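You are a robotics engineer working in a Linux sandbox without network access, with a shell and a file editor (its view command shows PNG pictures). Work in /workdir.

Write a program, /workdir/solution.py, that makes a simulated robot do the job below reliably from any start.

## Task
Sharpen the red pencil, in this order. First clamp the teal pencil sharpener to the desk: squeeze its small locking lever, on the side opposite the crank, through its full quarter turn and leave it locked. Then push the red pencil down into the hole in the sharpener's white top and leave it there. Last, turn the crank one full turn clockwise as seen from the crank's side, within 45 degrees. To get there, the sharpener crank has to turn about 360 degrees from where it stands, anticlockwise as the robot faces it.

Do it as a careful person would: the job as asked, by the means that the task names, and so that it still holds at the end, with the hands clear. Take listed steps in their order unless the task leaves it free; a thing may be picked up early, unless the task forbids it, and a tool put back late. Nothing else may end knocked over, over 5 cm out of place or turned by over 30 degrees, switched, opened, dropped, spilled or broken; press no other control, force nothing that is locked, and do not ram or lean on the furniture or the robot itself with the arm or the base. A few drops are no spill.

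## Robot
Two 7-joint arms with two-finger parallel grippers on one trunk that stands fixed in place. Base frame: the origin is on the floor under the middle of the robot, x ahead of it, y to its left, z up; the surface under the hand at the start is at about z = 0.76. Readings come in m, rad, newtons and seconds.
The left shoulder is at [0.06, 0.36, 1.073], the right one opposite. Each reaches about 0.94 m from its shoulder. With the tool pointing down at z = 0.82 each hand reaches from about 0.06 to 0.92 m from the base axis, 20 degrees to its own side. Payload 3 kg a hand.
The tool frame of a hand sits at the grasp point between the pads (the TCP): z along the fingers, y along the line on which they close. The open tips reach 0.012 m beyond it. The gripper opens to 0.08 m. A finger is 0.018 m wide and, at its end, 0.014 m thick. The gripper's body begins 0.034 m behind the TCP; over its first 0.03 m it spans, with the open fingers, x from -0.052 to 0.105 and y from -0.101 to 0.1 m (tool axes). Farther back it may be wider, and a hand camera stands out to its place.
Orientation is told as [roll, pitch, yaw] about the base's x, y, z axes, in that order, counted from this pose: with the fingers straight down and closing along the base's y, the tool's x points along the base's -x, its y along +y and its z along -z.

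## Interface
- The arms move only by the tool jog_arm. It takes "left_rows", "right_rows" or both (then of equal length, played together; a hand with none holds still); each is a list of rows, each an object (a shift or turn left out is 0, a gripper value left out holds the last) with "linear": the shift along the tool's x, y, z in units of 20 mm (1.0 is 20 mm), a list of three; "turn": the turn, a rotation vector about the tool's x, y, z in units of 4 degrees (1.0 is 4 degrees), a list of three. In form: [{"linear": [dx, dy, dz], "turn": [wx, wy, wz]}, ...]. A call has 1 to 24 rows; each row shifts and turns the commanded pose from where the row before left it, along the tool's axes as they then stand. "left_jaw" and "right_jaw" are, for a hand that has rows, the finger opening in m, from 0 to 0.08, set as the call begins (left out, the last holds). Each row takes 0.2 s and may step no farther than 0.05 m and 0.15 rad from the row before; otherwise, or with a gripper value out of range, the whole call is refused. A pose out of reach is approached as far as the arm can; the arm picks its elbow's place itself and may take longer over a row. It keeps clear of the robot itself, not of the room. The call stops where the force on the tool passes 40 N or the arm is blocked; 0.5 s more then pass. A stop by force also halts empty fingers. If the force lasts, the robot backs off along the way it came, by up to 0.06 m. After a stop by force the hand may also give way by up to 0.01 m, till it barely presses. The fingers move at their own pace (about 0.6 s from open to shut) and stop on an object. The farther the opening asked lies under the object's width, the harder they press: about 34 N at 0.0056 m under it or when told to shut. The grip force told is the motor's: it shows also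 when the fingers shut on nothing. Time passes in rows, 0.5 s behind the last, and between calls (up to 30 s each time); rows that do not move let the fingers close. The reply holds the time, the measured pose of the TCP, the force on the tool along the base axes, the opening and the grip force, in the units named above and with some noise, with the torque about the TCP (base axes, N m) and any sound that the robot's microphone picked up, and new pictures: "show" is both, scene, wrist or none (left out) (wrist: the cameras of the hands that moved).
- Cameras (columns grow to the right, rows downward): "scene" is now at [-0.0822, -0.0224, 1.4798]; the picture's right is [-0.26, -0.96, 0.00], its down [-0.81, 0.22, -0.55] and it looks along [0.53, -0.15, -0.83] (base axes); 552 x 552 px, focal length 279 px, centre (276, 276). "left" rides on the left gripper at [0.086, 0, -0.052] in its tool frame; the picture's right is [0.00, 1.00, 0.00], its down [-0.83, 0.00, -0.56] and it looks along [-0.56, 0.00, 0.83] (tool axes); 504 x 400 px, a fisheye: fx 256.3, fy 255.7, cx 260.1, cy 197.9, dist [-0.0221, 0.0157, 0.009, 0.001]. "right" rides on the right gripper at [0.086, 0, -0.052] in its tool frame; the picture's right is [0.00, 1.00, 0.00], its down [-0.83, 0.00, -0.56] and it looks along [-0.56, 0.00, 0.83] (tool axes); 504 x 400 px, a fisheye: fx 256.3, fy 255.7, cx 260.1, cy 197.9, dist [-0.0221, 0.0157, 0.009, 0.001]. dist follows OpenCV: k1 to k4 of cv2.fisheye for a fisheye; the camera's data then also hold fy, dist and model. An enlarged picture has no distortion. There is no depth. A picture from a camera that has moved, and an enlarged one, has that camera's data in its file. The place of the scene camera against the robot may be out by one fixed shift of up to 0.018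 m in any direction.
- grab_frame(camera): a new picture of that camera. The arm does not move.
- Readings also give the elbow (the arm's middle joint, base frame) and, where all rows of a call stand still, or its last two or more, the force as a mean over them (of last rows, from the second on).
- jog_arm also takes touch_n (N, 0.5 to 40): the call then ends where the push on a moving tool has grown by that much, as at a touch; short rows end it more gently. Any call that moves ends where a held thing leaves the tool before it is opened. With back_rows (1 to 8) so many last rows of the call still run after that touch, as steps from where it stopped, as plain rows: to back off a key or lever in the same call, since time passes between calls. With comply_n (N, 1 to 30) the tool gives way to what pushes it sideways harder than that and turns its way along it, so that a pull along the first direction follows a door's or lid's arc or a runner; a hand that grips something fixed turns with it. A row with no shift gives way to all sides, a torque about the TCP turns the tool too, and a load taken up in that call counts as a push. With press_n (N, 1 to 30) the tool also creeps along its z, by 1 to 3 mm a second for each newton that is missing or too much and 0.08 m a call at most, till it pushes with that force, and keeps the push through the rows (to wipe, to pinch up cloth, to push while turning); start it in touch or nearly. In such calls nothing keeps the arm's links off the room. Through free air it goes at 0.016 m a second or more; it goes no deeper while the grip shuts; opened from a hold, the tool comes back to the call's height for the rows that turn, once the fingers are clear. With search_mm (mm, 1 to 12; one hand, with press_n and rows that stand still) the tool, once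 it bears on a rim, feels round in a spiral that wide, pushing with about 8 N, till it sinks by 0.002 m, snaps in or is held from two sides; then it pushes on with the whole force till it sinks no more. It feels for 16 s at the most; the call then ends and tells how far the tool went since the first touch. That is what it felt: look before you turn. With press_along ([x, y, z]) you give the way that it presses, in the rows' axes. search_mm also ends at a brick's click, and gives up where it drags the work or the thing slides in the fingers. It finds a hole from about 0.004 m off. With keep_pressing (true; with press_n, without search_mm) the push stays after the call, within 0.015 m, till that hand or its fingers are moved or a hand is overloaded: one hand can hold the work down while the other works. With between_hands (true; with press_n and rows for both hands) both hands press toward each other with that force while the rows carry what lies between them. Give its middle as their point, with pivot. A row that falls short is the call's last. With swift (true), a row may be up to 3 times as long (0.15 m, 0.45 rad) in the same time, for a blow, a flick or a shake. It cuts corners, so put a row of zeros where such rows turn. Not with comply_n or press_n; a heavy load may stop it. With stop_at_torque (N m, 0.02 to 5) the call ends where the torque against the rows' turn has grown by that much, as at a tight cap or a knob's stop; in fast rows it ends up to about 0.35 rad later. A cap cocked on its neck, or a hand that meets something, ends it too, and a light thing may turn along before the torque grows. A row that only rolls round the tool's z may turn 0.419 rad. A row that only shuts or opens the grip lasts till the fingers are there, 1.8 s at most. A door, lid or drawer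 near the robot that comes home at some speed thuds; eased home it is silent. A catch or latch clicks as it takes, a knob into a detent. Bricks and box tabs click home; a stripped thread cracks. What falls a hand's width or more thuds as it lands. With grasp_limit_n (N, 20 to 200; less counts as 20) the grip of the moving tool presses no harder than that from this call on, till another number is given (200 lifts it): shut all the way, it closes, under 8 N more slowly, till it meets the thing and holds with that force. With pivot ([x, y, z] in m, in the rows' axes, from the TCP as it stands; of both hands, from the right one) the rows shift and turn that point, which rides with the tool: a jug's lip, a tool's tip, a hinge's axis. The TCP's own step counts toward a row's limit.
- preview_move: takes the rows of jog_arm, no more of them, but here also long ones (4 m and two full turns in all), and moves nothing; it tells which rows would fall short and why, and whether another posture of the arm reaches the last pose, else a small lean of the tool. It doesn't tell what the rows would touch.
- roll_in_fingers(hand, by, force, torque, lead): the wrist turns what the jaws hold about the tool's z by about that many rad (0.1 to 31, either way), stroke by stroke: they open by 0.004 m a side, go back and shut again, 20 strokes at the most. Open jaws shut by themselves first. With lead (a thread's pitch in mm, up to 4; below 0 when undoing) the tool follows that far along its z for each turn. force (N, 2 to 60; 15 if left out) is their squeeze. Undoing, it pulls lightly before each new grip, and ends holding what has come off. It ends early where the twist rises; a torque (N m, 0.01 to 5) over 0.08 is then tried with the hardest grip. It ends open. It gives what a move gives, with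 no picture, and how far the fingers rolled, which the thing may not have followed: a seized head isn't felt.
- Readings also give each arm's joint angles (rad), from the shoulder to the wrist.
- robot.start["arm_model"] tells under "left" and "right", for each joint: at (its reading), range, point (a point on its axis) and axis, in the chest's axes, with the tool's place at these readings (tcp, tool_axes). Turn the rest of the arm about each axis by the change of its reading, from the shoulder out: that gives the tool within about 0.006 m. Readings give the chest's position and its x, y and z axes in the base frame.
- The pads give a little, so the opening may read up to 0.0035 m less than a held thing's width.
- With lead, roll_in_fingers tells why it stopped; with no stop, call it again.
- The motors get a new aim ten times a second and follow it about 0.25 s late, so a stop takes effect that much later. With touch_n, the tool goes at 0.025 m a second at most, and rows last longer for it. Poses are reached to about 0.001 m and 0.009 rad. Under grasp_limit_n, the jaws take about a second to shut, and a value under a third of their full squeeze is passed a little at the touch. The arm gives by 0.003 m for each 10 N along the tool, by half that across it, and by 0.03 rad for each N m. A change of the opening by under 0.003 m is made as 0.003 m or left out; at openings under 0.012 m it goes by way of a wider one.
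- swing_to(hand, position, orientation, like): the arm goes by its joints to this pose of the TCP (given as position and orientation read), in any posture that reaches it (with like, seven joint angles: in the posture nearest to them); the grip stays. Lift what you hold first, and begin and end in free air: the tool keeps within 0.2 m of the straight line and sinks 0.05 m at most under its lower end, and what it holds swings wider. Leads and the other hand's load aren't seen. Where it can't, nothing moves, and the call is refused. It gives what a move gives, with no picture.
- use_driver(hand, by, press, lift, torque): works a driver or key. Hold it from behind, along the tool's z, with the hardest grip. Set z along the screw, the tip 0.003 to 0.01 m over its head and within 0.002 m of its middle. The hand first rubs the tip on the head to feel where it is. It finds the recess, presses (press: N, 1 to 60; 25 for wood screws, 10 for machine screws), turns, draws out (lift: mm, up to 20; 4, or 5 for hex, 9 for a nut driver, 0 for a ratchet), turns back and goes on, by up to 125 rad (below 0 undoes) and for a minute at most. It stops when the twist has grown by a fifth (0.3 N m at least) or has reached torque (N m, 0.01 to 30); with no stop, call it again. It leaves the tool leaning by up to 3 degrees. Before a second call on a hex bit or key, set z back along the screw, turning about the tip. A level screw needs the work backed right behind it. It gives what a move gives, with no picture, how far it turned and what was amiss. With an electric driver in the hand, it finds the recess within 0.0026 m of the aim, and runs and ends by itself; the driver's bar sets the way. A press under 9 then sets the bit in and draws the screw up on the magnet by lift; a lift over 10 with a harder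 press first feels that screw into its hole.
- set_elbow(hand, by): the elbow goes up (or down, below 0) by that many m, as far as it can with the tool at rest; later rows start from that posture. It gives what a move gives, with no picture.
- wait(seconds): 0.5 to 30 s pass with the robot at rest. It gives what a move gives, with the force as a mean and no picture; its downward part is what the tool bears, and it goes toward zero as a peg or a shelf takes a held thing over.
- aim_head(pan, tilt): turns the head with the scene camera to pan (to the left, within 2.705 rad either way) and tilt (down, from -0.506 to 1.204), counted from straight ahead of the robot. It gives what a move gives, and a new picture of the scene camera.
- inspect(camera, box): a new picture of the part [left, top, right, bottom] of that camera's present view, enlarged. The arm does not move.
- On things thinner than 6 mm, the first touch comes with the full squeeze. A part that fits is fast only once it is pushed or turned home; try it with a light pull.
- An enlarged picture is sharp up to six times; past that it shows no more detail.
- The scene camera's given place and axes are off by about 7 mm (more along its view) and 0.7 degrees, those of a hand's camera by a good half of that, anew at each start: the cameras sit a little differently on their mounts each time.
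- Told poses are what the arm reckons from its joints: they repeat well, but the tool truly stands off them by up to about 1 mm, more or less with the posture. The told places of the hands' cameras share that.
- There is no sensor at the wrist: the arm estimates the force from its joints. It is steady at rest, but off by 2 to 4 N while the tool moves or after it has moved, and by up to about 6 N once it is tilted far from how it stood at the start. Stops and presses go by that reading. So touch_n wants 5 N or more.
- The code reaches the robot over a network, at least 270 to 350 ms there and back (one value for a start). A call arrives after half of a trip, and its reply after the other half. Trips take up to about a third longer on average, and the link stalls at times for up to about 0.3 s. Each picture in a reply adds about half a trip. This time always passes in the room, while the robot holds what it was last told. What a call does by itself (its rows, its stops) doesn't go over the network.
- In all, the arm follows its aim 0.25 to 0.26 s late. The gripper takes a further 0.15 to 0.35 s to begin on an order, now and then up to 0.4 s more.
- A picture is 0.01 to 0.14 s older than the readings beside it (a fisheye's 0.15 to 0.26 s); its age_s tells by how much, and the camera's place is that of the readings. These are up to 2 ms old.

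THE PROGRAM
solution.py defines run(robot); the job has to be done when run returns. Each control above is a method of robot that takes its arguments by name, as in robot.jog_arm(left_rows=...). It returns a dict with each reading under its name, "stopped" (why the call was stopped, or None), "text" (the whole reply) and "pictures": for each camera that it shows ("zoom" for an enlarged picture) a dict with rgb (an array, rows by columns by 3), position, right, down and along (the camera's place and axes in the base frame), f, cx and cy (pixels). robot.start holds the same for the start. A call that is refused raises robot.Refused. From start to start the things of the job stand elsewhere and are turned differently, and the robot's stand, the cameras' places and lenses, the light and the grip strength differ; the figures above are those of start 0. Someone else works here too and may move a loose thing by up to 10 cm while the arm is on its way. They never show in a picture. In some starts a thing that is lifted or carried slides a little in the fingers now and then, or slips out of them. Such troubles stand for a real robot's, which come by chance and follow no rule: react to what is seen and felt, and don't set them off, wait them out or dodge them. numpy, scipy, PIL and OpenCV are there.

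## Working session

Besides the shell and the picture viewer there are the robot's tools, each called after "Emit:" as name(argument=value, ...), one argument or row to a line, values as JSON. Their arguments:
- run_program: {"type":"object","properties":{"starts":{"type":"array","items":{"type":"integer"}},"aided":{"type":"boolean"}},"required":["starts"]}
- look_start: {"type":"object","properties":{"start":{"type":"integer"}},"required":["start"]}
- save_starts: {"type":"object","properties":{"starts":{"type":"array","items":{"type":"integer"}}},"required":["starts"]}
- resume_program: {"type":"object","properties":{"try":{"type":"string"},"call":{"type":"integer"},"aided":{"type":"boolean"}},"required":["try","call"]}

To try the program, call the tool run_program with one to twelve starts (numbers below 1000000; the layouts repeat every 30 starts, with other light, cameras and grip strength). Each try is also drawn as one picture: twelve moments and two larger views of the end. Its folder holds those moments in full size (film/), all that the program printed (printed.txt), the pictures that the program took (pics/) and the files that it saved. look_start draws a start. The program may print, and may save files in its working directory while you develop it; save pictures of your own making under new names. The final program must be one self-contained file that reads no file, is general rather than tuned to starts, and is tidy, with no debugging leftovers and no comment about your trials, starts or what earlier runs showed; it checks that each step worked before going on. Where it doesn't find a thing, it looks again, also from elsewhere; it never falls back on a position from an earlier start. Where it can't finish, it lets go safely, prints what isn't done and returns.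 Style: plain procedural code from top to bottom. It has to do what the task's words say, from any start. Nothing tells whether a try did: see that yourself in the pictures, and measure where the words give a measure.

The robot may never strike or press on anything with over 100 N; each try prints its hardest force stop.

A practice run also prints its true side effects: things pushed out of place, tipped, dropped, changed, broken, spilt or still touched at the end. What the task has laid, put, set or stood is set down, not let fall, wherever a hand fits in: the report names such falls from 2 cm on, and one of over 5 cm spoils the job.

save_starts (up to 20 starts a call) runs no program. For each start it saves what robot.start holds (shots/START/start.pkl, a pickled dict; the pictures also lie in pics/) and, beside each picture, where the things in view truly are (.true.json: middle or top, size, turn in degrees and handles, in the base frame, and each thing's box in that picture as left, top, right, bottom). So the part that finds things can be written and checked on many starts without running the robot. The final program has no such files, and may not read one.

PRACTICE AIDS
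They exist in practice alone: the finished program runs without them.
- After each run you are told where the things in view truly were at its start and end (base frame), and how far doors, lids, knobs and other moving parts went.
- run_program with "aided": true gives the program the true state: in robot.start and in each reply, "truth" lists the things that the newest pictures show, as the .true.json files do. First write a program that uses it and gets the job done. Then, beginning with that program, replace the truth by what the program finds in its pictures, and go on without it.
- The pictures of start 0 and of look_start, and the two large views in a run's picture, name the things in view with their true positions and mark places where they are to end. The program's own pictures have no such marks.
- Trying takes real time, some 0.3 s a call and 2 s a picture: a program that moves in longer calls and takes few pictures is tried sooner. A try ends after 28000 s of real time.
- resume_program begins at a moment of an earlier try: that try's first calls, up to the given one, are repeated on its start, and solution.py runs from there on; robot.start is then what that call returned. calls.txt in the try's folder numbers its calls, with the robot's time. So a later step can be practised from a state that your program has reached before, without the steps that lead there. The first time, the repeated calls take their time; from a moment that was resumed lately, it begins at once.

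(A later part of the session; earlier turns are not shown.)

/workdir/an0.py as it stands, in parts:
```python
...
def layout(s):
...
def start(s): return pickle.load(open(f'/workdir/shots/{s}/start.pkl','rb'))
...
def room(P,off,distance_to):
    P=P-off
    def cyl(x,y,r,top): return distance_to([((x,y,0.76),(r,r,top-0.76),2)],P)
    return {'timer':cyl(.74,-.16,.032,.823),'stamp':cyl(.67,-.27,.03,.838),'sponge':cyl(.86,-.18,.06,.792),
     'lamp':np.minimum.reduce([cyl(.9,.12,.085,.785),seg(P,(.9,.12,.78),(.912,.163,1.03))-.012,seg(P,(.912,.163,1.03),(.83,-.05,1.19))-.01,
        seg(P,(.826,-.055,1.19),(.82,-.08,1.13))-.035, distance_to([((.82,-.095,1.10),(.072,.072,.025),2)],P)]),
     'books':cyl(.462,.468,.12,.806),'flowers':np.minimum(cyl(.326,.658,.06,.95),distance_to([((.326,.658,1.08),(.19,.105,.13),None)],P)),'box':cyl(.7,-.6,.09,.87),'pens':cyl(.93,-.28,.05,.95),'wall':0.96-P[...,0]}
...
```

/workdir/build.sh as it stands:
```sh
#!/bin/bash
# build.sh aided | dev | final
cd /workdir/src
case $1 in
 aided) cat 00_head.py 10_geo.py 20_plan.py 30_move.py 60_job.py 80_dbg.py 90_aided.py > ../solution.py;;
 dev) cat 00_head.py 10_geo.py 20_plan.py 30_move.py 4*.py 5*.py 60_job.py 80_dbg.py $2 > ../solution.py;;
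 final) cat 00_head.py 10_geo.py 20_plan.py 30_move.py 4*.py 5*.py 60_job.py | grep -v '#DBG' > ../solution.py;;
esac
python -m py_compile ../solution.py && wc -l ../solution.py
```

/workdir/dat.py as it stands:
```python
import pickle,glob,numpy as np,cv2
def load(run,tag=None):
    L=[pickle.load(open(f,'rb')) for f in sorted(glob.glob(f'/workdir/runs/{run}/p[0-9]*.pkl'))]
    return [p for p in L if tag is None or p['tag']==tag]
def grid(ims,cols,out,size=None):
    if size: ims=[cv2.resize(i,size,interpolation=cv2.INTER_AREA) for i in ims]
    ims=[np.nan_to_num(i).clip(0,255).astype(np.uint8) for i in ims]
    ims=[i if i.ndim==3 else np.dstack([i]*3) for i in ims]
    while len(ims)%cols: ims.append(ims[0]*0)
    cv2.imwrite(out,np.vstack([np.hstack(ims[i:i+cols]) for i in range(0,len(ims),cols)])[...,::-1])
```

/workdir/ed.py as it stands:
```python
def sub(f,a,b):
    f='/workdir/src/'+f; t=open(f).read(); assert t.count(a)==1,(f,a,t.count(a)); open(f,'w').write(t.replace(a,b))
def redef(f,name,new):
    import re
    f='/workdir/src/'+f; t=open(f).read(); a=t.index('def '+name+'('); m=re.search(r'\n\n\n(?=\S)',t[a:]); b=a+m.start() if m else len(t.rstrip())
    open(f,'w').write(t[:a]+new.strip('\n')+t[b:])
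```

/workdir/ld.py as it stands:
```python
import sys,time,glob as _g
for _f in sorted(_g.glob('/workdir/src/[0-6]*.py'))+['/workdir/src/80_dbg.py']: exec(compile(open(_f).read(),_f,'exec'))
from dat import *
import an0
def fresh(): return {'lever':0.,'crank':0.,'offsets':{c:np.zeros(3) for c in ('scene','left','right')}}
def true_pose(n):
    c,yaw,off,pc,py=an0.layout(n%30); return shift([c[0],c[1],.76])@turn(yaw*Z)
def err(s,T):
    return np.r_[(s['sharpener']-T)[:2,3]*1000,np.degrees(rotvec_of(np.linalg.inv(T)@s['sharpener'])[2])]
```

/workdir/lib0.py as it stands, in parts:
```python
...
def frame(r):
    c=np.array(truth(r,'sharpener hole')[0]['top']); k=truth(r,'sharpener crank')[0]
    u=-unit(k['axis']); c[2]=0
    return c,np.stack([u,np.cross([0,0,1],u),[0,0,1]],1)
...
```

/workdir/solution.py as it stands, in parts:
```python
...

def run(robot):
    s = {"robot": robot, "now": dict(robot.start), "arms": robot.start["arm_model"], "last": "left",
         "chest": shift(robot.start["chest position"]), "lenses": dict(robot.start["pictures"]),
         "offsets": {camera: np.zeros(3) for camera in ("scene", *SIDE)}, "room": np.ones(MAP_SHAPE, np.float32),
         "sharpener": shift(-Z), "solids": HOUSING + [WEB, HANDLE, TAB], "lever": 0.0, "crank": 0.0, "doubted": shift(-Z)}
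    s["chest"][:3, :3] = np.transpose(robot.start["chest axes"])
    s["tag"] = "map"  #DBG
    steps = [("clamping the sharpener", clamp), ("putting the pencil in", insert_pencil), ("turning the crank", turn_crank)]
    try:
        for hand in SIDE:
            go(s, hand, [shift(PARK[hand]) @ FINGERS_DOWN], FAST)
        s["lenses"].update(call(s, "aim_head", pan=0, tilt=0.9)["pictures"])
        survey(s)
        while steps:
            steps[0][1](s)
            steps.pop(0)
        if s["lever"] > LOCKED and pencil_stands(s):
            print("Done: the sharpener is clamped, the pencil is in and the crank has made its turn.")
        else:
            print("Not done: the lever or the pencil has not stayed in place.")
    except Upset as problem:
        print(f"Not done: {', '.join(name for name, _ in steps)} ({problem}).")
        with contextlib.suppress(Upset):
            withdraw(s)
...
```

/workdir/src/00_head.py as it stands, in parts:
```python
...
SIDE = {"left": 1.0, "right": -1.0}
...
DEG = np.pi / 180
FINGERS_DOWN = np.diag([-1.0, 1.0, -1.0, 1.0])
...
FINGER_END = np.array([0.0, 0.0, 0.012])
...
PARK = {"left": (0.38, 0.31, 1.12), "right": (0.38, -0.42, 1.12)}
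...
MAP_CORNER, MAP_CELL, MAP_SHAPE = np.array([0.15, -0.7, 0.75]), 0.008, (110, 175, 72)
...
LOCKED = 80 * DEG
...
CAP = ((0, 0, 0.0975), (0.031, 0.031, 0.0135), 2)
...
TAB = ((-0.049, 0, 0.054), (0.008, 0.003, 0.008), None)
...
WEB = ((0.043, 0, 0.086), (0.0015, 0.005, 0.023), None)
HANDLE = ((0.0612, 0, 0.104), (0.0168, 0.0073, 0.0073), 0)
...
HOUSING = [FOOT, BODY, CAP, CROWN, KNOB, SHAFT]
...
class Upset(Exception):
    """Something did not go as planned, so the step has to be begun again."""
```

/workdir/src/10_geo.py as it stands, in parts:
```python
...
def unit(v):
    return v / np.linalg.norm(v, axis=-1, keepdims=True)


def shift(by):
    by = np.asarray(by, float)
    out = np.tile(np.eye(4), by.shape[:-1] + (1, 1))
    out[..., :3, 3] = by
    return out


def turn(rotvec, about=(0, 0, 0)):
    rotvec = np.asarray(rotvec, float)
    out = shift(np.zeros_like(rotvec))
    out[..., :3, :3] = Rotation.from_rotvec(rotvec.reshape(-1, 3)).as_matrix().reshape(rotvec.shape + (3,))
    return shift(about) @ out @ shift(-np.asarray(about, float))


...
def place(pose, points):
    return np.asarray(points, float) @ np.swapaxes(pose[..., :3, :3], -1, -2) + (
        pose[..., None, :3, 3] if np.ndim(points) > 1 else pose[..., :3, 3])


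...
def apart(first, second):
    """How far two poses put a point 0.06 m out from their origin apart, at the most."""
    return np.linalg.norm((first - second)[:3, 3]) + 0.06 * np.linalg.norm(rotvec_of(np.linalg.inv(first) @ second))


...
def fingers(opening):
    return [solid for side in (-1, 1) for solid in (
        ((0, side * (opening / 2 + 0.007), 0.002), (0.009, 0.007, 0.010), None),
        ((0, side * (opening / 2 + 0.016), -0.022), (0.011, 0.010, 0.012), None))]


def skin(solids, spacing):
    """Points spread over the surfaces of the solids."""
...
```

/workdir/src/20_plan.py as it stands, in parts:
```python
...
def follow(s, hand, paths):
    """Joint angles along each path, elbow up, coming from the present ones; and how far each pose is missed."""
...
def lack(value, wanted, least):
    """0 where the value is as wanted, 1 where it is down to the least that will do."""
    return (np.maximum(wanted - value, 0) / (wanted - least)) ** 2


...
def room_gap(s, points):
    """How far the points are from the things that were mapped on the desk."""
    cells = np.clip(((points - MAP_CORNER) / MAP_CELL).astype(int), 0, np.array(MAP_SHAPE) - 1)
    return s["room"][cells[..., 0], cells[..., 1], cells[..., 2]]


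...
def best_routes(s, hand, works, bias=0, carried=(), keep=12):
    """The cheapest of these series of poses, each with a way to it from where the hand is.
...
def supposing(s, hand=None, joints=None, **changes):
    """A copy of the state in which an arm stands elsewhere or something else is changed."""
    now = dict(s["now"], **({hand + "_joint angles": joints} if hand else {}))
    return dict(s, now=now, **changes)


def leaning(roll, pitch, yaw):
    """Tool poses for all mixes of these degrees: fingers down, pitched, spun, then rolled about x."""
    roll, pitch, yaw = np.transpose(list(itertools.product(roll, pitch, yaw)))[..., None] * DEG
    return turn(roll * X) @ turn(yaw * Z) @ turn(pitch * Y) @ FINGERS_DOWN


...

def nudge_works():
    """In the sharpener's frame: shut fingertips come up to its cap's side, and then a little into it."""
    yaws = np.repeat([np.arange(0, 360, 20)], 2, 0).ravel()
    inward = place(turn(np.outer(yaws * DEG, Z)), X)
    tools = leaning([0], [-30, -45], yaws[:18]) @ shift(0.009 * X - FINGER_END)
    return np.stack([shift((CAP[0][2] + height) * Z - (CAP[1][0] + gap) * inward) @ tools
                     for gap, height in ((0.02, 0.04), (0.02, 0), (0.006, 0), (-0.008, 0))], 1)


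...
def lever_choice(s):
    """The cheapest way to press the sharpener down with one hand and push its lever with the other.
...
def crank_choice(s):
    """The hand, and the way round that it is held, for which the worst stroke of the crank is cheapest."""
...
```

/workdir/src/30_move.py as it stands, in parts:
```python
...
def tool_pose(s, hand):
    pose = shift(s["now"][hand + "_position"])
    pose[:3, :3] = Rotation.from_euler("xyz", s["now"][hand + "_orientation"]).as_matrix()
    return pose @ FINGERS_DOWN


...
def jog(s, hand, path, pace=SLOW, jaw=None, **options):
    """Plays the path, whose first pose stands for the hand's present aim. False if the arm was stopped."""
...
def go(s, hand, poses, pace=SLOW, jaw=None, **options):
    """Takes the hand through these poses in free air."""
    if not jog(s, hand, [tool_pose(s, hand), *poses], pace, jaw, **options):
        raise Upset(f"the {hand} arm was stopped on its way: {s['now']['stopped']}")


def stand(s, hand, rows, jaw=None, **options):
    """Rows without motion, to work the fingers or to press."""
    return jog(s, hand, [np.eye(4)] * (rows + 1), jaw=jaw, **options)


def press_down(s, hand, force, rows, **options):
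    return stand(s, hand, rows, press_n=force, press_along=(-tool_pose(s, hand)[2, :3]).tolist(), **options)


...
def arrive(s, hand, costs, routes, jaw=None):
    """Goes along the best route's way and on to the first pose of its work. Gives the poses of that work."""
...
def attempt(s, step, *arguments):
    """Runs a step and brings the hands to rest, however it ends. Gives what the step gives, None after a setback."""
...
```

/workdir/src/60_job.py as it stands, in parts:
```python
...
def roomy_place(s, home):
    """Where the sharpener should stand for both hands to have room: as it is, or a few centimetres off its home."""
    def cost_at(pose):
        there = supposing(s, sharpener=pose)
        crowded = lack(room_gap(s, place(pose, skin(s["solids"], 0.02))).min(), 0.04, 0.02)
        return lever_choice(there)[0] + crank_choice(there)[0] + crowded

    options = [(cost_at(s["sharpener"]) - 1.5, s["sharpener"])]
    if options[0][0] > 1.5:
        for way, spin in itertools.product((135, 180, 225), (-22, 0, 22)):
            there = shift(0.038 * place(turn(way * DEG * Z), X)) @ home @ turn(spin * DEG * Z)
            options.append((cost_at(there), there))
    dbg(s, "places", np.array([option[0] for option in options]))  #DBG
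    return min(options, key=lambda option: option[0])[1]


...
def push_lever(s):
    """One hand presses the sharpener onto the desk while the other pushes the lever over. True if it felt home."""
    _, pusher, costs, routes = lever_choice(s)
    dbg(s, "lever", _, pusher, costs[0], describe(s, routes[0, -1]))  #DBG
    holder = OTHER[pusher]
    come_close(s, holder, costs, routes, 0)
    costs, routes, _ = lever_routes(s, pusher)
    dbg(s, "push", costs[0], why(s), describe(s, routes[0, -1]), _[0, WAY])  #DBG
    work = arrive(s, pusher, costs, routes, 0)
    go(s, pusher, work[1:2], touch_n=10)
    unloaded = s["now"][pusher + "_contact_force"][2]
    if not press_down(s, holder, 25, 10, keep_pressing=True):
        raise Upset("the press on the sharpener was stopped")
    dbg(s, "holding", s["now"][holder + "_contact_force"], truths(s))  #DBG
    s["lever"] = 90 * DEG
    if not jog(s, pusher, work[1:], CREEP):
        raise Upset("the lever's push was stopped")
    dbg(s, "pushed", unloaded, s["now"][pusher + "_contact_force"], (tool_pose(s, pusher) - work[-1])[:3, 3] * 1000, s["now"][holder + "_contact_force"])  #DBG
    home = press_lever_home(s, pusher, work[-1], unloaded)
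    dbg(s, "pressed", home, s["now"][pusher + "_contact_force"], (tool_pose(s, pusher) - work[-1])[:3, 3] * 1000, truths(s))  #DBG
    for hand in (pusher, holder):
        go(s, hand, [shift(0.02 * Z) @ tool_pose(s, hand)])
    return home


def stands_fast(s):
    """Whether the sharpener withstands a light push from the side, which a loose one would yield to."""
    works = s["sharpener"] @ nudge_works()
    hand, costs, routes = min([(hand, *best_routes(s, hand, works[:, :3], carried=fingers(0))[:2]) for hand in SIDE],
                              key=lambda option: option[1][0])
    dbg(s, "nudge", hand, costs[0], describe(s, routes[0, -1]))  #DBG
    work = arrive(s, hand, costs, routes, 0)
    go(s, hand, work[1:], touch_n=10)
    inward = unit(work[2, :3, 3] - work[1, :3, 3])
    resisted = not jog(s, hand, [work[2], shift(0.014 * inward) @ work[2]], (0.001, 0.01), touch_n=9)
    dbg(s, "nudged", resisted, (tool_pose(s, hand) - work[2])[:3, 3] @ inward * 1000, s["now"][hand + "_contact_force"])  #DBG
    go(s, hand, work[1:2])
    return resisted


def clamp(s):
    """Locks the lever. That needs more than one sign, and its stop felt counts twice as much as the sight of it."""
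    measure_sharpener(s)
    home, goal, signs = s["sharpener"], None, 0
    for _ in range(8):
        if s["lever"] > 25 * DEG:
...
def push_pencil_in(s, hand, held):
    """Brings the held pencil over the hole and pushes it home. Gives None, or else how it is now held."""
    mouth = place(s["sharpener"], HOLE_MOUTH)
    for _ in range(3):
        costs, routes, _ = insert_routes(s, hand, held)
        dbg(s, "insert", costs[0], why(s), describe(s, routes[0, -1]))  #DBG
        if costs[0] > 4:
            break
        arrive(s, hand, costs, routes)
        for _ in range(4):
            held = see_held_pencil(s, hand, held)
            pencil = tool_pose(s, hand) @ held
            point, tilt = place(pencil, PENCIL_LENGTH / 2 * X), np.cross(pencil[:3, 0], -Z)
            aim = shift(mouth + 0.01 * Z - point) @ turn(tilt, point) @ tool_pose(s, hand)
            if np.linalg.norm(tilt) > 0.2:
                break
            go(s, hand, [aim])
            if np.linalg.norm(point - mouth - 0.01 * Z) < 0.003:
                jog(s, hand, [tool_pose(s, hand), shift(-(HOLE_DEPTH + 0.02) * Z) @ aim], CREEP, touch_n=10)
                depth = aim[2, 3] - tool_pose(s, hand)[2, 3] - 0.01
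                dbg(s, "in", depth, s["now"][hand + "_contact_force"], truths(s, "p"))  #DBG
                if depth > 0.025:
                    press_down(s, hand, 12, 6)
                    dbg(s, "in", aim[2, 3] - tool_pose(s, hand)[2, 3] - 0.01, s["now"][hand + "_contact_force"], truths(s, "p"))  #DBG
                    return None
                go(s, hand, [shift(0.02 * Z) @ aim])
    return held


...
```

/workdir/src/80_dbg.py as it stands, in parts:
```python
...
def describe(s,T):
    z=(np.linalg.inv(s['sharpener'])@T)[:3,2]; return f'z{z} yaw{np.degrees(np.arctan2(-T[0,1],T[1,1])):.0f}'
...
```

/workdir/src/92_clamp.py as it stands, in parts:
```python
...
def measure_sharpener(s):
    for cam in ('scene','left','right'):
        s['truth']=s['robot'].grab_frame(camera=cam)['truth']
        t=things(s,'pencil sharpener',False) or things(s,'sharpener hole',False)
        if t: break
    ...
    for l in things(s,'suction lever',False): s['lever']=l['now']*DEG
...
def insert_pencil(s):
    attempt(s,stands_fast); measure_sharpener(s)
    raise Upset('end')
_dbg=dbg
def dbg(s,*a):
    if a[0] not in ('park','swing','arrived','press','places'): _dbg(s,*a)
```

```bash
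cd /workdir && cat > e2.py <<'EOF'
from ed import *
redef('20_plan.py','nudge_works','''
def nudge_works():
    """In the sharpener's frame: ways to bring shut fingertips down beside its cap and up close to it."""
    tools = leaning([0], [-30, -45], range(0, 360, 20)) @ shift(0.009 * X - FINGER_END)
    inward = unit(tools[:, :3, 2] * (1, 1, 0))
    return np.stack([shift((CAP[0][2] + height) * Z - (CAP[1][0] + gap) * inward) @ tools
                     for gap, height in ((0.02, 0.04), (0.02, 0), (0.005, 0))], 1)
''')
redef('60_job.py','stands_fast','''
def stands_fast(s):
    """Whether the sharpener withstands a light push from the side, which a loose one would yield to."""
    works = s["sharpener"] @ nudge_works()
    hand, costs, routes = min([(hand, *best_routes(s, hand, works, carried=fingers(0))[:2]) for hand in SIDE],
                              key=lambda option: option[1][0])
    dbg(s, "nudge", hand, costs[0], describe(s, routes[0, -1]))  #DBG
    work = arrive(s, hand, costs, routes, 0)
    go(s, hand, work[1:], touch_n=10)
    inward = unit(work[2, :3, 3] - work[1, :3, 3])
    unloaded = inward @ s["now"][hand + "_contact_force"]
    for _ in range(12):
        jog(s, hand, [work[2], shift(0.0015 * inward) @ work[2]])
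        resistance = unloaded - inward @ s["now"][hand + "_contact_force"]
        dbg(s, "nudged", resistance, (tool_pose(s, hand) - work[2])[:3, 3] @ inward * 1000)  #DBG
        if resistance > 9:
            break
    go(s, hand, work[1:2])
    return resistance > 9
''')
sub('60_job.py','press_down(s, holder, 25, 10, keep_pressing=True)','press_down(s, holder, 29, 10, keep_pressing=True)')
EOF
python e2.py; grep -n "" runs/025_start93/calls.txt | sed -n 20,45p; grep -n "" runs/025_start14/calls.txt | sed -n 35,60p | head -30
cat > src/93_exp.py <<'EOF'
_run=run
def clamp(s):
    measure_sharpener(s)
    attempt(s,push_lever); measure_sharpener(s)
EOF
cat src/92_clamp.py src/93_exp.py > src/94_tmp.py; ./build.sh dev 94_tmp.py; python - <<'EOF'
import pickle
S=pickle.load(open('/workdir/shots/0/start.pkl','rb')); print(S.keys())
EOF
ls runs/019_start1 runs/020_start1 runs/021_start2 runs/022_start1 | head -60
```

```text
20:20 49.1 s jog_arm
21:21 50.1 s jog_arm
22:22 51.2 s jog_arm
23:23 52.2 s jog_arm
24:24 53.2 s jog_arm
25:25 54.2 s jog_arm
26:26 55.2 s jog_arm
27:27 55.5 s grab_frame
28:28 57.2 s jog_arm
29:29 59.6 s jog_arm
30:30 64.5 s jog_arm
31:31 66.9 s jog_arm
32:32 71.8 s jog_arm
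33:33 72.1 s grab_frame
34:34 78.1 s jog_arm
35:35 80.1 s jog_arm
36:36 82.1 s jog_arm
37:37 84.2 s jog_arm
38:38 85.5 s jog_arm
39:39 86.5 s jog_arm
40:40 87.6 s jog_arm
41:41 88.5 s jog_arm
42:42 89.5 s jog_arm
43:43 91.0 s jog_arm
44:44 93.4 s jog_arm
45:45 98.2 s jog_arm
35:35 107.2 s jog_arm
36:36 108.2 s jog_arm
37:37 109.2 s jog_arm
38:38 110.2 s jog_arm
39:39 111.3 s jog_arm
40:40 112.3 s jog_arm
41:41 113.3 s jog_arm
42:42 113.6 s grab_frame
43:43 115.1 s jog_arm
44:44 117.5 s jog_arm
45:45 123.2 s jog_arm
46:46 124.8 s jog_arm
47:47 127.2 s jog_arm
48:48 131.7 s jog_arm
49:49 132.0 s grab_frame
50:50 138.1 s jog_arm
51:51 139.9 s jog_arm
52:52 141.9 s jog_arm
53:53 143.8 s jog_arm
54:54 145.2 s jog_arm
55:55 146.2 s jog_arm
56:56 147.3 s jog_arm
57:57 148.3 s jog_arm
58:58 149.3 s jog_arm
59:59 150.7 s jog_arm
60:60 153.1 s jog_arm
1423 ../solution.py
dict_keys(['stopped', 'text', 'time_s', 'left_position', 'left_orientation', 'left_contact_force', 'left_ft_torque', 'left_grip_width', 'left_grasp_force', 'left_joint angles', 'left_elbow', 'right_position', 'right_orientation', 'right_contact_force', 'right_ft_torque', 'right_grip_width', 'right_grasp_force', 'right_joint angles', 'right_elbow', 'chest position', 'chest axes', 'head pan, tilt', 'pictures', 'arm_model'])
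runs/019_start1:
calls.txt
film
film.png
pics
printed.txt
solution.py
trace.txt

runs/020_start1:
calls.txt
film
film.png
printed.txt
solution.py

runs/021_start2:
calls.txt
film
film.png
pics
printed.txt
solution.py

runs/022_start1:
calls.txt
film
film.png
pics
printed.txt
solution.py
```

```bash
cd /workdir && tail -25 runs/020_start1/solution.py | cut -c1-220; python - <<'EOF'
t=open('/workdir/solution.py').read()
t=t.replace('def run(robot):\n','''def run(robot):
    import pickle
    S0=pickle.load(open('/workdir/shots/0/start.pkl','rb')); print(list(robot.start))
    r=robot.grab_frame(camera='scene')
    for k in ('arm_model','pictures','chest position','chest axes'):
        if k not in robot.start: robot.start[k]=S0[k]
    robot.start['truth']=r['truth']
    robot.start.update({k:v for k,v in robot.wait(seconds=0.5).items() if k not in('pictures','truth')})
''')
open('/workdir/solution.py','w').write(t)
EOF
```

```text
import numpy as np
from scipy.spatial.transform import Rotation as R
np.set_printoptions(precision=2,suppress=True,linewidth=200)
def show(r):
    print(round(r['time_s'],1),*[f"\n   {h[0]} {np.array(r[h+'_position'])*1000} {np.degrees(r[h+'_orientation']).round(1)} F{r[h+'_contact_force']} T{r[h+'_ft_torque']} w{r[h+'_grip_width']} J{r[h+'_joint angles']}" for
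def run(robot):
    r=robot.start; show(r)
    hand='left' if r['left_grip_width']<0.01 else 'right'
    for k in range(7):
        M=R.from_euler('xyz',r[hand+'_orientation']).as_matrix()@np.diag([-1,1,-1])
        r=robot.jog_arm(**{hand+'_rows':[{'linear':(M.T@[0,0,-0.0012]/0.02).tolist()}]}); show(r)
        if r['stopped']: print(r['text']); break
    for k in range(3):
        show(robot.wait(seconds=1))
```

Emit:
resume_program(
  try="025_start93",
  call=33,
  aided=true,
)

```text
start 93: the program crashed; ended at 78 s after 5 calls; force stops 0; side effects: none; picture: runs/027_start93/film.png
truly, at the start (base frame, m): suction lever middle [0.627, -0.045, 0.803], turned to 0.0 degrees (shut 0.0, open 90.0); coloured pencil middle [0.39, 0.052, 0.763], turned -156.0 degrees; sharpener hole top [0.658, -0.013, 0.845], turned 136.0 degrees; sharpener crank middle [0.694, 0.024, 0.851], turned to 0.0 degrees (shut 0.0, open 360.0); scribbled card middle [0.65, 0.21, 0.76], its own corners [[0.594, 0.259, 0.76], [0.633, 0.138, 0.76], [0.706, 0.161, 0.76], [0.667, 0.282, 0.76]], 100% lying open; pencil sharpener middle [0.658, -0.013, 0.82], turned 136.0 degrees; shavings tray middle [0.666, -0.021, 0.789], turned 136.0 degrees; rubber stamp middle [0.72, -0.32, 0.799], turned -78.0 degrees; the mystery of the old mill cover middle [0.512, 0.418, 0.804], turned to -0.0 degrees (shut 0.0, open 178.0); reading record card middle [0.61, -0.395, 0.76], turned -90.0 degrees; paperback book middle [0.512, 0.418, 0.799], turned -49.0 degrees; hattie and the kite cover middle [0.51, 0.416, 0.794], turned to -0.0 degrees (shut 0.0, open 178.0); paperback book middle [0.51, 0.416, 0.787], turned -49.0 degrees; dial middle [0.79, -0.21, 0.808], turned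 to 0.0 degrees (shut 0.0, open 355.0); paperback book middle [0.51, 0.416, 0.778], turned -49.0 degrees; puzzle club cover middle [0.509, 0.415, 0.775], turned to -0.0 degrees (shut 0.0, open 178.0)
truly, at the end (base frame, m): suction lever middle [0.648, -0.063, 0.782], turned to 90.0 degrees (shut 0.0, open 90.0); coloured pencil middle [0.39, 0.052, 0.763], turned -156.0 degrees; sharpener hole top [0.66, -0.015, 0.845], turned 140.0 degrees; sharpener crank middle [0.694, 0.025, 0.851], turned to -0.6 degrees (shut 0.0, open 360.0); tied bunch of flowers middle [0.376, 0.608, 0.993], turned 0.0 degrees; the mystery of the old mill cover middle [0.512, 0.418, 0.804], turned to -0.0 degrees (shut 0.0, open 178.0); paperback book middle [0.512, 0.418, 0.799], turned -49.0 degrees; hattie and the kite cover middle [0.51, 0.416, 0.794], turned to -0.0 degrees (shut 0.0, open 178.0); paperback book middle [0.51, 0.416, 0.787], turned -49.0 degrees; paperback book middle [0.51, 0.416, 0.778], turned -49.0 degrees; puzzle club cover middle [0.509, 0.415, 0.775], turned to -0.0 degrees (shut 0.0, open 178.0); coloured pencil middle [0.43, -0.551, 0.763], turned 90.0 degrees; coloured pencil middle [0.5, -0.501, 0.763], turned 90.0 degrees; paperback book middle [0.509, 0.415, 0.772], turned -48.0 degrees; the lilac summer cover middle [0.508, 0.414, 0.769], turned to -0.0 degrees (shut 0.0, open 178.0); paperback book middle [0.507, 0.414, 0.764], turned -49.0 degrees
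truly, parts that move: suction lever turns from 0 (shut) to 90 (open) degrees: 0 at the start, 0 to 90 on the way, 90 at the end; sharpener crank turns from 0 (shut) to 360 (open) degrees: 0 at the start, -0.6 to 0 on the way, -0.6 at the end; the mystery of the old mill cover turns from 0 (shut) to 178 (open) degrees: -0 at the start, -0 to -0 on the way, -0 at the end; hattie and the kite cover turns from 0 (shut) to 178 (open) degrees: -0 at the start, -0 to -0 on the way, -0 at the end; dial turns from 0 (shut) to 355 (open) degrees: 0 at the start, 0 to 0 on the way, 0 at the end; puzzle club cover turns from 0 (shut) to 178 (open) degrees: -0 at the start, -0 to -0 on the way, -0 at the end; the lilac summer cover turns from 0 (shut) to 178 (open) degrees: -0 at the start, -0 to -0 on the way, -0 at the end; ink pad lid turns from 0 (shut) to 180 (open) degrees: 180 at the start, 180 to 180 on the way, 180 at the end
['stopped', 'text', 'time_s', 'left_position', 'left_orientation', 'left_contact_force', 'left_ft_torque', 'left_grip_width', 'left_grasp_force', 'left_joint angles', 'left_elbow', 'right_position', 'right_orientation', 'right_contact_force', 'right_ft_torque', 'right_grip_width', 'right_grasp_force', 'right_joint angles', 'right_elbow', 'chest position', 'chest axes', 'head pan, tilt', 'taken', 'truth', 'pictures', 'arm_model']
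Traceback (most recent call last):
  File "solution.py", line 1343, in run
    survey(s)
    ~~~~~~^^^
  File "solution.py", line 1409, in survey
    off=np.array(c[0]['centre'])-[0.6,0.26,0.76] if c else np.array(things(s,'rubber stamp',False)[0]['centre'])-[0.67,-0.27,0.799]
                                                                    ~~~~~~~~~~~~~~~~~~~~~~~~~~~~~~^^^
IndexError: list index out of range
```

```bash
cd /workdir && python - <<'EOF'
t=open('/workdir/solution.py').read()
a=t.index("    off=np.array(c[0]"); b=t.index('\n',a)
t=t[:a]+"    off=np.array([.05,-.05,0])"+t[b:]
open('/workdir/solution.py','w').write(t)
EOF
```

```text
(no output)
```

Emit:
resume_program(
  try="025_start93",
  call=33,
  aided=true,
)

```text
start 93: the program ran to its end; ended at 169 s after 52 calls; force stops 0; side effects: none; picture: runs/028_start93/film.png
truly, at the start (base frame, m): suction lever middle [0.627, -0.045, 0.803], turned to 0.0 degrees (shut 0.0, open 90.0); coloured pencil middle [0.39, 0.052, 0.763], turned -156.0 degrees; sharpener hole top [0.658, -0.013, 0.845], turned 136.0 degrees; sharpener crank middle [0.694, 0.024, 0.851], turned to 0.0 degrees (shut 0.0, open 360.0); scribbled card middle [0.65, 0.21, 0.76], its own corners [[0.594, 0.259, 0.76], [0.633, 0.138, 0.76], [0.706, 0.161, 0.76], [0.667, 0.282, 0.76]], 100% lying open; pencil sharpener middle [0.658, -0.013, 0.82], turned 136.0 degrees; shavings tray middle [0.666, -0.021, 0.789], turned 136.0 degrees; rubber stamp middle [0.72, -0.32, 0.799], turned -78.0 degrees; the mystery of the old mill cover middle [0.512, 0.418, 0.804], turned to -0.0 degrees (shut 0.0, open 178.0); reading record card middle [0.61, -0.395, 0.76], turned -90.0 degrees; paperback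 book middle [0.512, 0.418, 0.799], turned -49.0 degrees; hattie and the kite cover middle [0.51, 0.416, 0.794], turned to -0.0 degrees (shut 0.0, open 178.0); paperback book middle [0.51, 0.416, 0.787], turned -49.0 degrees; dial middle [0.79, -0.21, 0.808], turned to 0.0 degrees (shut 0.0, open 355.0); paperback book middle [0.51, 0.416, 0.778], turned -49.0 degrees; puzzle club cover middle [0.509, 0.415, 0.775], turned to -0.0 degrees (shut 0.0, open 178.0)
truly, at the end (base frame, m): suction lever middle [0.645, -0.073, 0.782], turned to 90.0 degrees (shut 0.0, open 90.0); coloured pencil middle [0.39, 0.052, 0.763], turned -156.0 degrees; sharpener hole top [0.661, -0.026, 0.845], turned 137.0 degrees; sharpener crank middle [0.696, 0.012, 0.851], turned to -0.6 degrees (shut 0.0, open 360.0); tied bunch of flowers middle [0.376, 0.608, 0.993], turned 0.0 degrees; the mystery of the old mill cover middle [0.512, 0.418, 0.804], turned to -0.0 degrees (shut 0.0, open 178.0); paperback book middle [0.512, 0.418, 0.799], turned -49.0 degrees; hattie and the kite cover middle [0.51, 0.416, 0.794], turned to -0.0 degrees (shut 0.0, open 178.0); paperback book middle [0.51, 0.416, 0.787], turned -49.0 degrees; paperback book middle [0.51, 0.416, 0.778], turned -49.0 degrees; puzzle club cover middle [0.509, 0.415, 0.775], turned to -0.0 degrees (shut 0.0, open 178.0); coloured pencil middle [0.43, -0.551, 0.763], turned 90.0 degrees; paperback book middle [0.509, 0.415, 0.772], turned -48.0 degrees; coloured pencil middle [0.5, -0.501, 0.763], turned 90.0 degrees; the lilac summer cover middle [0.508, 0.414, 0.769], turned to -0.0 degrees (shut 0.0, open 178.0); paperback book middle [0.507, 0.414, 0.764], turned -49.0 degrees
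truly, parts that move: suction lever turns from 0 (shut) to 90 (open) degrees: 0 at the start, 0 to 90 on the way, 90 at the end; sharpener crank turns from 0 (shut) to 360 (open) degrees: 0 at the start, -0.6 to 0 on the way, -0.6 at the end; the mystery of the old mill cover turns from 0 (shut) to 178 (open) degrees: -0 at the start, -0 to -0 on the way, -0 at the end; hattie and the kite cover turns from 0 (shut) to 178 (open) degrees: -0 at the start, -0 to -0 on the way, -0 at the end; dial turns from 0 (shut) to 355 (open) degrees: 0 at the start, 0 to 0 on the way, 0 at the end; puzzle club cover turns from 0 (shut) to 178 (open) degrees: -0 at the start, -0 to -0 on the way, -0 at the end; the lilac summer cover turns from 0 (shut) to 178 (open) degrees: -0 at the start, -0 to -0 on the way, -0 at the end; ink pad lid turns from 0 (shut) to 180 (open) degrees: 180 at the start, 180 to 180 on the way, 180 at the end
['stopped', 'text', 'time_s', 'left_position', 'left_orientation', 'left_contact_force', 'left_ft_torque', 'left_grip_width', 'left_grasp_force', 'left_joint angles', 'left_elbow', 'right_position', 'right_orientation', 'right_contact_force', 'right_ft_torque', 'right_grip_width', 'right_grasp_force', 'right_joint angles', 'right_elbow', 'chest position', 'chest axes', 'head pan, tilt', 'taken', 'truth', 'pictures', 'arm_model']
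77 true [660. -15.] 140 90
77 true [660. -15.] 140 90
77 lever 0.5529 right 0 z[-0.81 -0.3  -0.5 ] yaw-110
92 push 0.6302 arm0.5 z[ 0.51  0.16 -0.84] yaw34 [ 0.51  0.46  0.04  2.12  1.27  0.32 -1.16]
104 holding [-9.4, 3.6, 28.7] [90.0, -0.6, ([0.66, -0.015, 0.82], 140.0, 0)]
110 pushed -1.8 [0.5, 0.3, 0.3] [-0.46  0.39  0.86] [-9.2, 3.6, 28.7]
118 pressed True [-4.3, -3.4, 16.0] [-0.06 -0.11 -0.94] [90.0, -0.6, ([0.66, -0.015, 0.82], 140.0, 0)]
137 true [660. -15.] 140 90
137 nudge left 0.7656 z[-0.38 -0.32 -0.87] yaw-90
148 nudged -0.3 1.394
150 nudged -0.1 2.694
150 nudged 0.1 3.994
152 nudged 0.5 6.094
152 nudged 1.9 6.594
154 nudged 1.7 9.294
155 nudged 2.1 9.594
156 nudged 2.7 11.89
157 nudged 3.2 13.09
158 nudged 2.6 14.19
159 nudged 2.7 15.99
160 nudged 1.6 17.89
169 true [661. -26.] 137 90
Not done: putting the pencil in, turning the crank (end).
```

```bash
cd /workdir && cat > t11.py <<'EOF'
from ld import *
import multiprocessing as mp
G=np.stack(np.meshgrid(*[np.arange(n) for n in MAP_SHAPE],indexing='ij'),-1).astype(np.float32)*MAP_CELL+MAP_CORNER+MAP_CELL/2
def state(n):
    S=an0.start(n); c,yaw,off,pc,py=an0.layout(n)
    s=fresh(); s.update(now=dict(S),arms=S['arm_model'],chest=shift(S['chest position']),solids=HOUSING+[WEB,HANDLE,TAB],sharpener=true_pose(n))
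    s['room']=np.minimum.reduce(list(an0.room(G,off,distance_to).values())).astype(np.float32)
    for h in SIDE: s['now'][h+'_joint angles']=follow(s,h,np.array([[shift(PARK[h])@FINGERS_DOWN]*4]))[0][0,-1]
    return s
def one(n):
    s=state(n); home=s['sharpener']
    def cost_at(pose):
        there = supposing(s, sharpener=pose)
        crowded = lack(room_gap(s, place(pose, skin(s["solids"], 0.02))).min(), 0.04, 0.02)
        return lever_choice(there)[0] + crank_choice(there)[0] + crowded
    c0=cost_at(home); out=f'{n} {home[:2,3]} az{np.degrees(np.arctan2(home[1,0],home[0,0])):.0f} c0 {c0:.1f}'
    if c0>2.2:
        for spin in (-24,0,15,22):
            out+=f' | {spin}: '+' '.join(f'{cost_at(shift(0.038*place(turn(w*DEG*Z),X))@home@turn(spin*DEG*Z)):.1f}' for w in (135,180,225))
    print(out,flush=True)
if __name__=='__main__':
    with mp.Pool(2) as p: p.map(one,range(30),1)
EOF
OMP_NUM_THREADS=1 OPENBLAS_NUM_THREADS=1 timeout 570 python t11.py | sort -n
```

```text
0 [ 0.62 -0.07] az-19 c0 7.8 | -24: 4.5 4.4 4.3 | 0: 6.3 5.7 8.0 | 15: 3.6 4.4 6.5 | 22: 3.9 3.3 4.9
1 [ 0.64 -0.13] az-169 c0 16.1 | -24: 7.9 7.0 7.3 | 0: 4.3 4.9 9.8 | 15: 2.0 2.5 3.6 | 22: 1.0 1.8 2.9
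2 [0.64 0.09] az83 c0 0.7
3 [ 0.66 -0.01] az46 c0 0.7
4 [0.6  0.15] az-90 c0 0.4
5 [0.61 0.01] az-146 c0 0.6
6 [0.68 0.06] az27 c0 3.0 | -24: 3.2 2.5 4.5 | 0: 1.0 1.0 2.1 | 15: 0.9 0.9 0.9 | 22: 0.9 0.8 0.8
7 [0.59 0.06] az-155 c0 0.8
8 [ 0.62 -0.04] az-81 c0 5.1 | -24: 1.0 1.9 4.0 | 0: 4.4 4.3 5.2 | 15: 3.4 4.4 6.6 | 22: 3.5 4.7 7.4
9 [0.64 0.04] az-160 c0 1.8
10 [0.68 0.08] az-90 c0 0.4
11 [ 0.62 -0.02] az-105 c0 1.4
12 [0.59 0.09] az-144 c0 0.7
13 [ 0.6  -0.02] az175 c0 3.7 | -24: 1.8 1.7 2.0 | 0: 2.1 2.2 2.6 | 15: 1.1 1.1 1.4 | 22: 0.9 0.9 1.0
14 [0.62 0.02] az163 c0 5.7 | -24: 1.4 1.3 2.3 | 0: 3.6 3.9 5.1 | 15: 2.2 2.2 2.8 | 22: 1.8 1.5 2.1
15 [0.61 0.13] az-20 c0 1.6
16 [ 0.6  -0.01] az103 c0 0.6
17 [0.61 0.05] az-173 c0 2.0
18 [ 0.64 -0.01] az-67 c0 1.6
19 [0.64 0.16] az-22 c0 2.1
20 [ 0.66 -0.01] az-147 c0 0.8
21 [0.64 0.11] az-177 c0 2.9 | -24: 3.6 3.4 4.6 | 0: 1.9 1.8 2.2 | 15: 0.9 0.9 1.1 | 22: 0.6 0.7 0.8
22 [ 0.6  -0.06] az-132 c0 0.6
23 [0.63 0.07] az-125 c0 0.4
24 [0.64 0.  ] az116 c0 0.8
25 [0.68 0.01] az36 c0 2.4 | -24: 3.6 3.6 4.2 | 0: 1.0 1.0 1.2 | 15: 0.8 0.7 0.7 | 22: 0.7 0.6 0.7
26 [0.63 0.04] az48 c0 0.9
27 [ 0.65 -0.01] az-41 c0 3.9 | -24: 0.5 0.6 1.4 | 0: 1.7 1.3 2.7 | 15: 2.7 2.8 3.9 | 22: 2.9 3.1 6.3
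28 [0.64 0.04] az-105 c0 0.7
29 [0.65 0.04] az-1 c0 4.5 | -24: 2.6 3.2 4.3 | 0: 2.5 1.8 3.8 | 15: 3.0 2.2 2.3 | 22: 2.4 2.0 2.2
```

```bash
cd /workdir && cat > e2.py <<'EOF'
from ed import *
redef('30_move.py','press_down','''
def press(s, hand, way, force, rows, **options):
    """Presses with this force along a way that is given in the base frame."""
    return stand(s, hand, rows, press_n=force, press_along=(unit(way) @ tool_pose(s, hand)[:3, :3]).tolist(), **options)
''')
sub('60_job.py','''    if not press_down(s, holder, 29, 10, keep_pressing=True):
''','''    # A pressing arm pushes outward too, so the press leans back from that, and a little against the lever's push.
    slant = 0.12 * s["sharpener"][:3, 1] - 0.18 * unit(X - 0.4 * SIDE[holder] * Y)
    dbg(s, "free", s["now"][holder + "_contact_force"], s["sharpener"][:2, 1])  #DBG
    if not press(s, holder, slant - Z, 29, 10, keep_pressing=True):
''')
sub('60_job.py','press_down(s, hand, 12, 6)','press(s, hand, -Z, 12, 6)')
sub('60_job.py','(135, 180, 225), (-22, 0, 22)','(135, 180, 225), (-24, 0, 17)')
redef('60_job.py','clamp','''
def clamp(s):
    """Locks the lever. That needs more than one sign, and its stop felt counts twice as much as the sight of it."""
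    measure_sharpener(s)
    home, goal, signs = s["sharpener"], None, 0
    for _ in range(8):
        if s["lever"] > 25 * DEG:
            goal = s["sharpener"]
        elif goal is None or apart(goal, s["sharpener"]) > 0.012:
            goal = roomy_place(s, home)
        felt = attempt(s, push_lever) if apart(goal, s["sharpener"]) <= 0.012 else attempt(s, move_sharpener, goal)
        left_at = s["sharpener"]
        measure_sharpener(s)
        if np.linalg.norm((s["sharpener"] - left_at)[:2, 3]) > 0.012:
            home = s["sharpener"] @ np.linalg.inv(left_at) @ home
        if felt is not None:
            signs += 2 * felt + int(s["lever"] > LOCKED)
        if signs >= 3:
            break
    else:
        raise Upset("the lever would not go over")
    if attempt(s, gives_way):
        raise Upset("the sharpener's foot has not taken hold")
''')
sub('60_job.py','''def stands_fast(s):
    """Whether the sharpener withstands a light push from the side, which a loose one would yield to."""''','''def gives_way(s):
    """Whether the sharpener yields to a light push from the side, as a loose one does."""''')
sub('60_job.py','return resistance > 9','return resistance <= 9')
sub('92_clamp.py',"    attempt(s,stands_fast); measure_sharpener(s)\n","    measure_sharpener(s)\n")
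sub('92_clamp.py',"if a[0] not in ('park','swing','arrived','press','places')","if a[0] not in ('park','swing','arrived','press','places','push','lever')")
EOF
python e2.py; rm src/93_exp.py src/94_tmp.py; ./build.sh dev 92_clamp.py
```

```text
1426 ../solution.py
```

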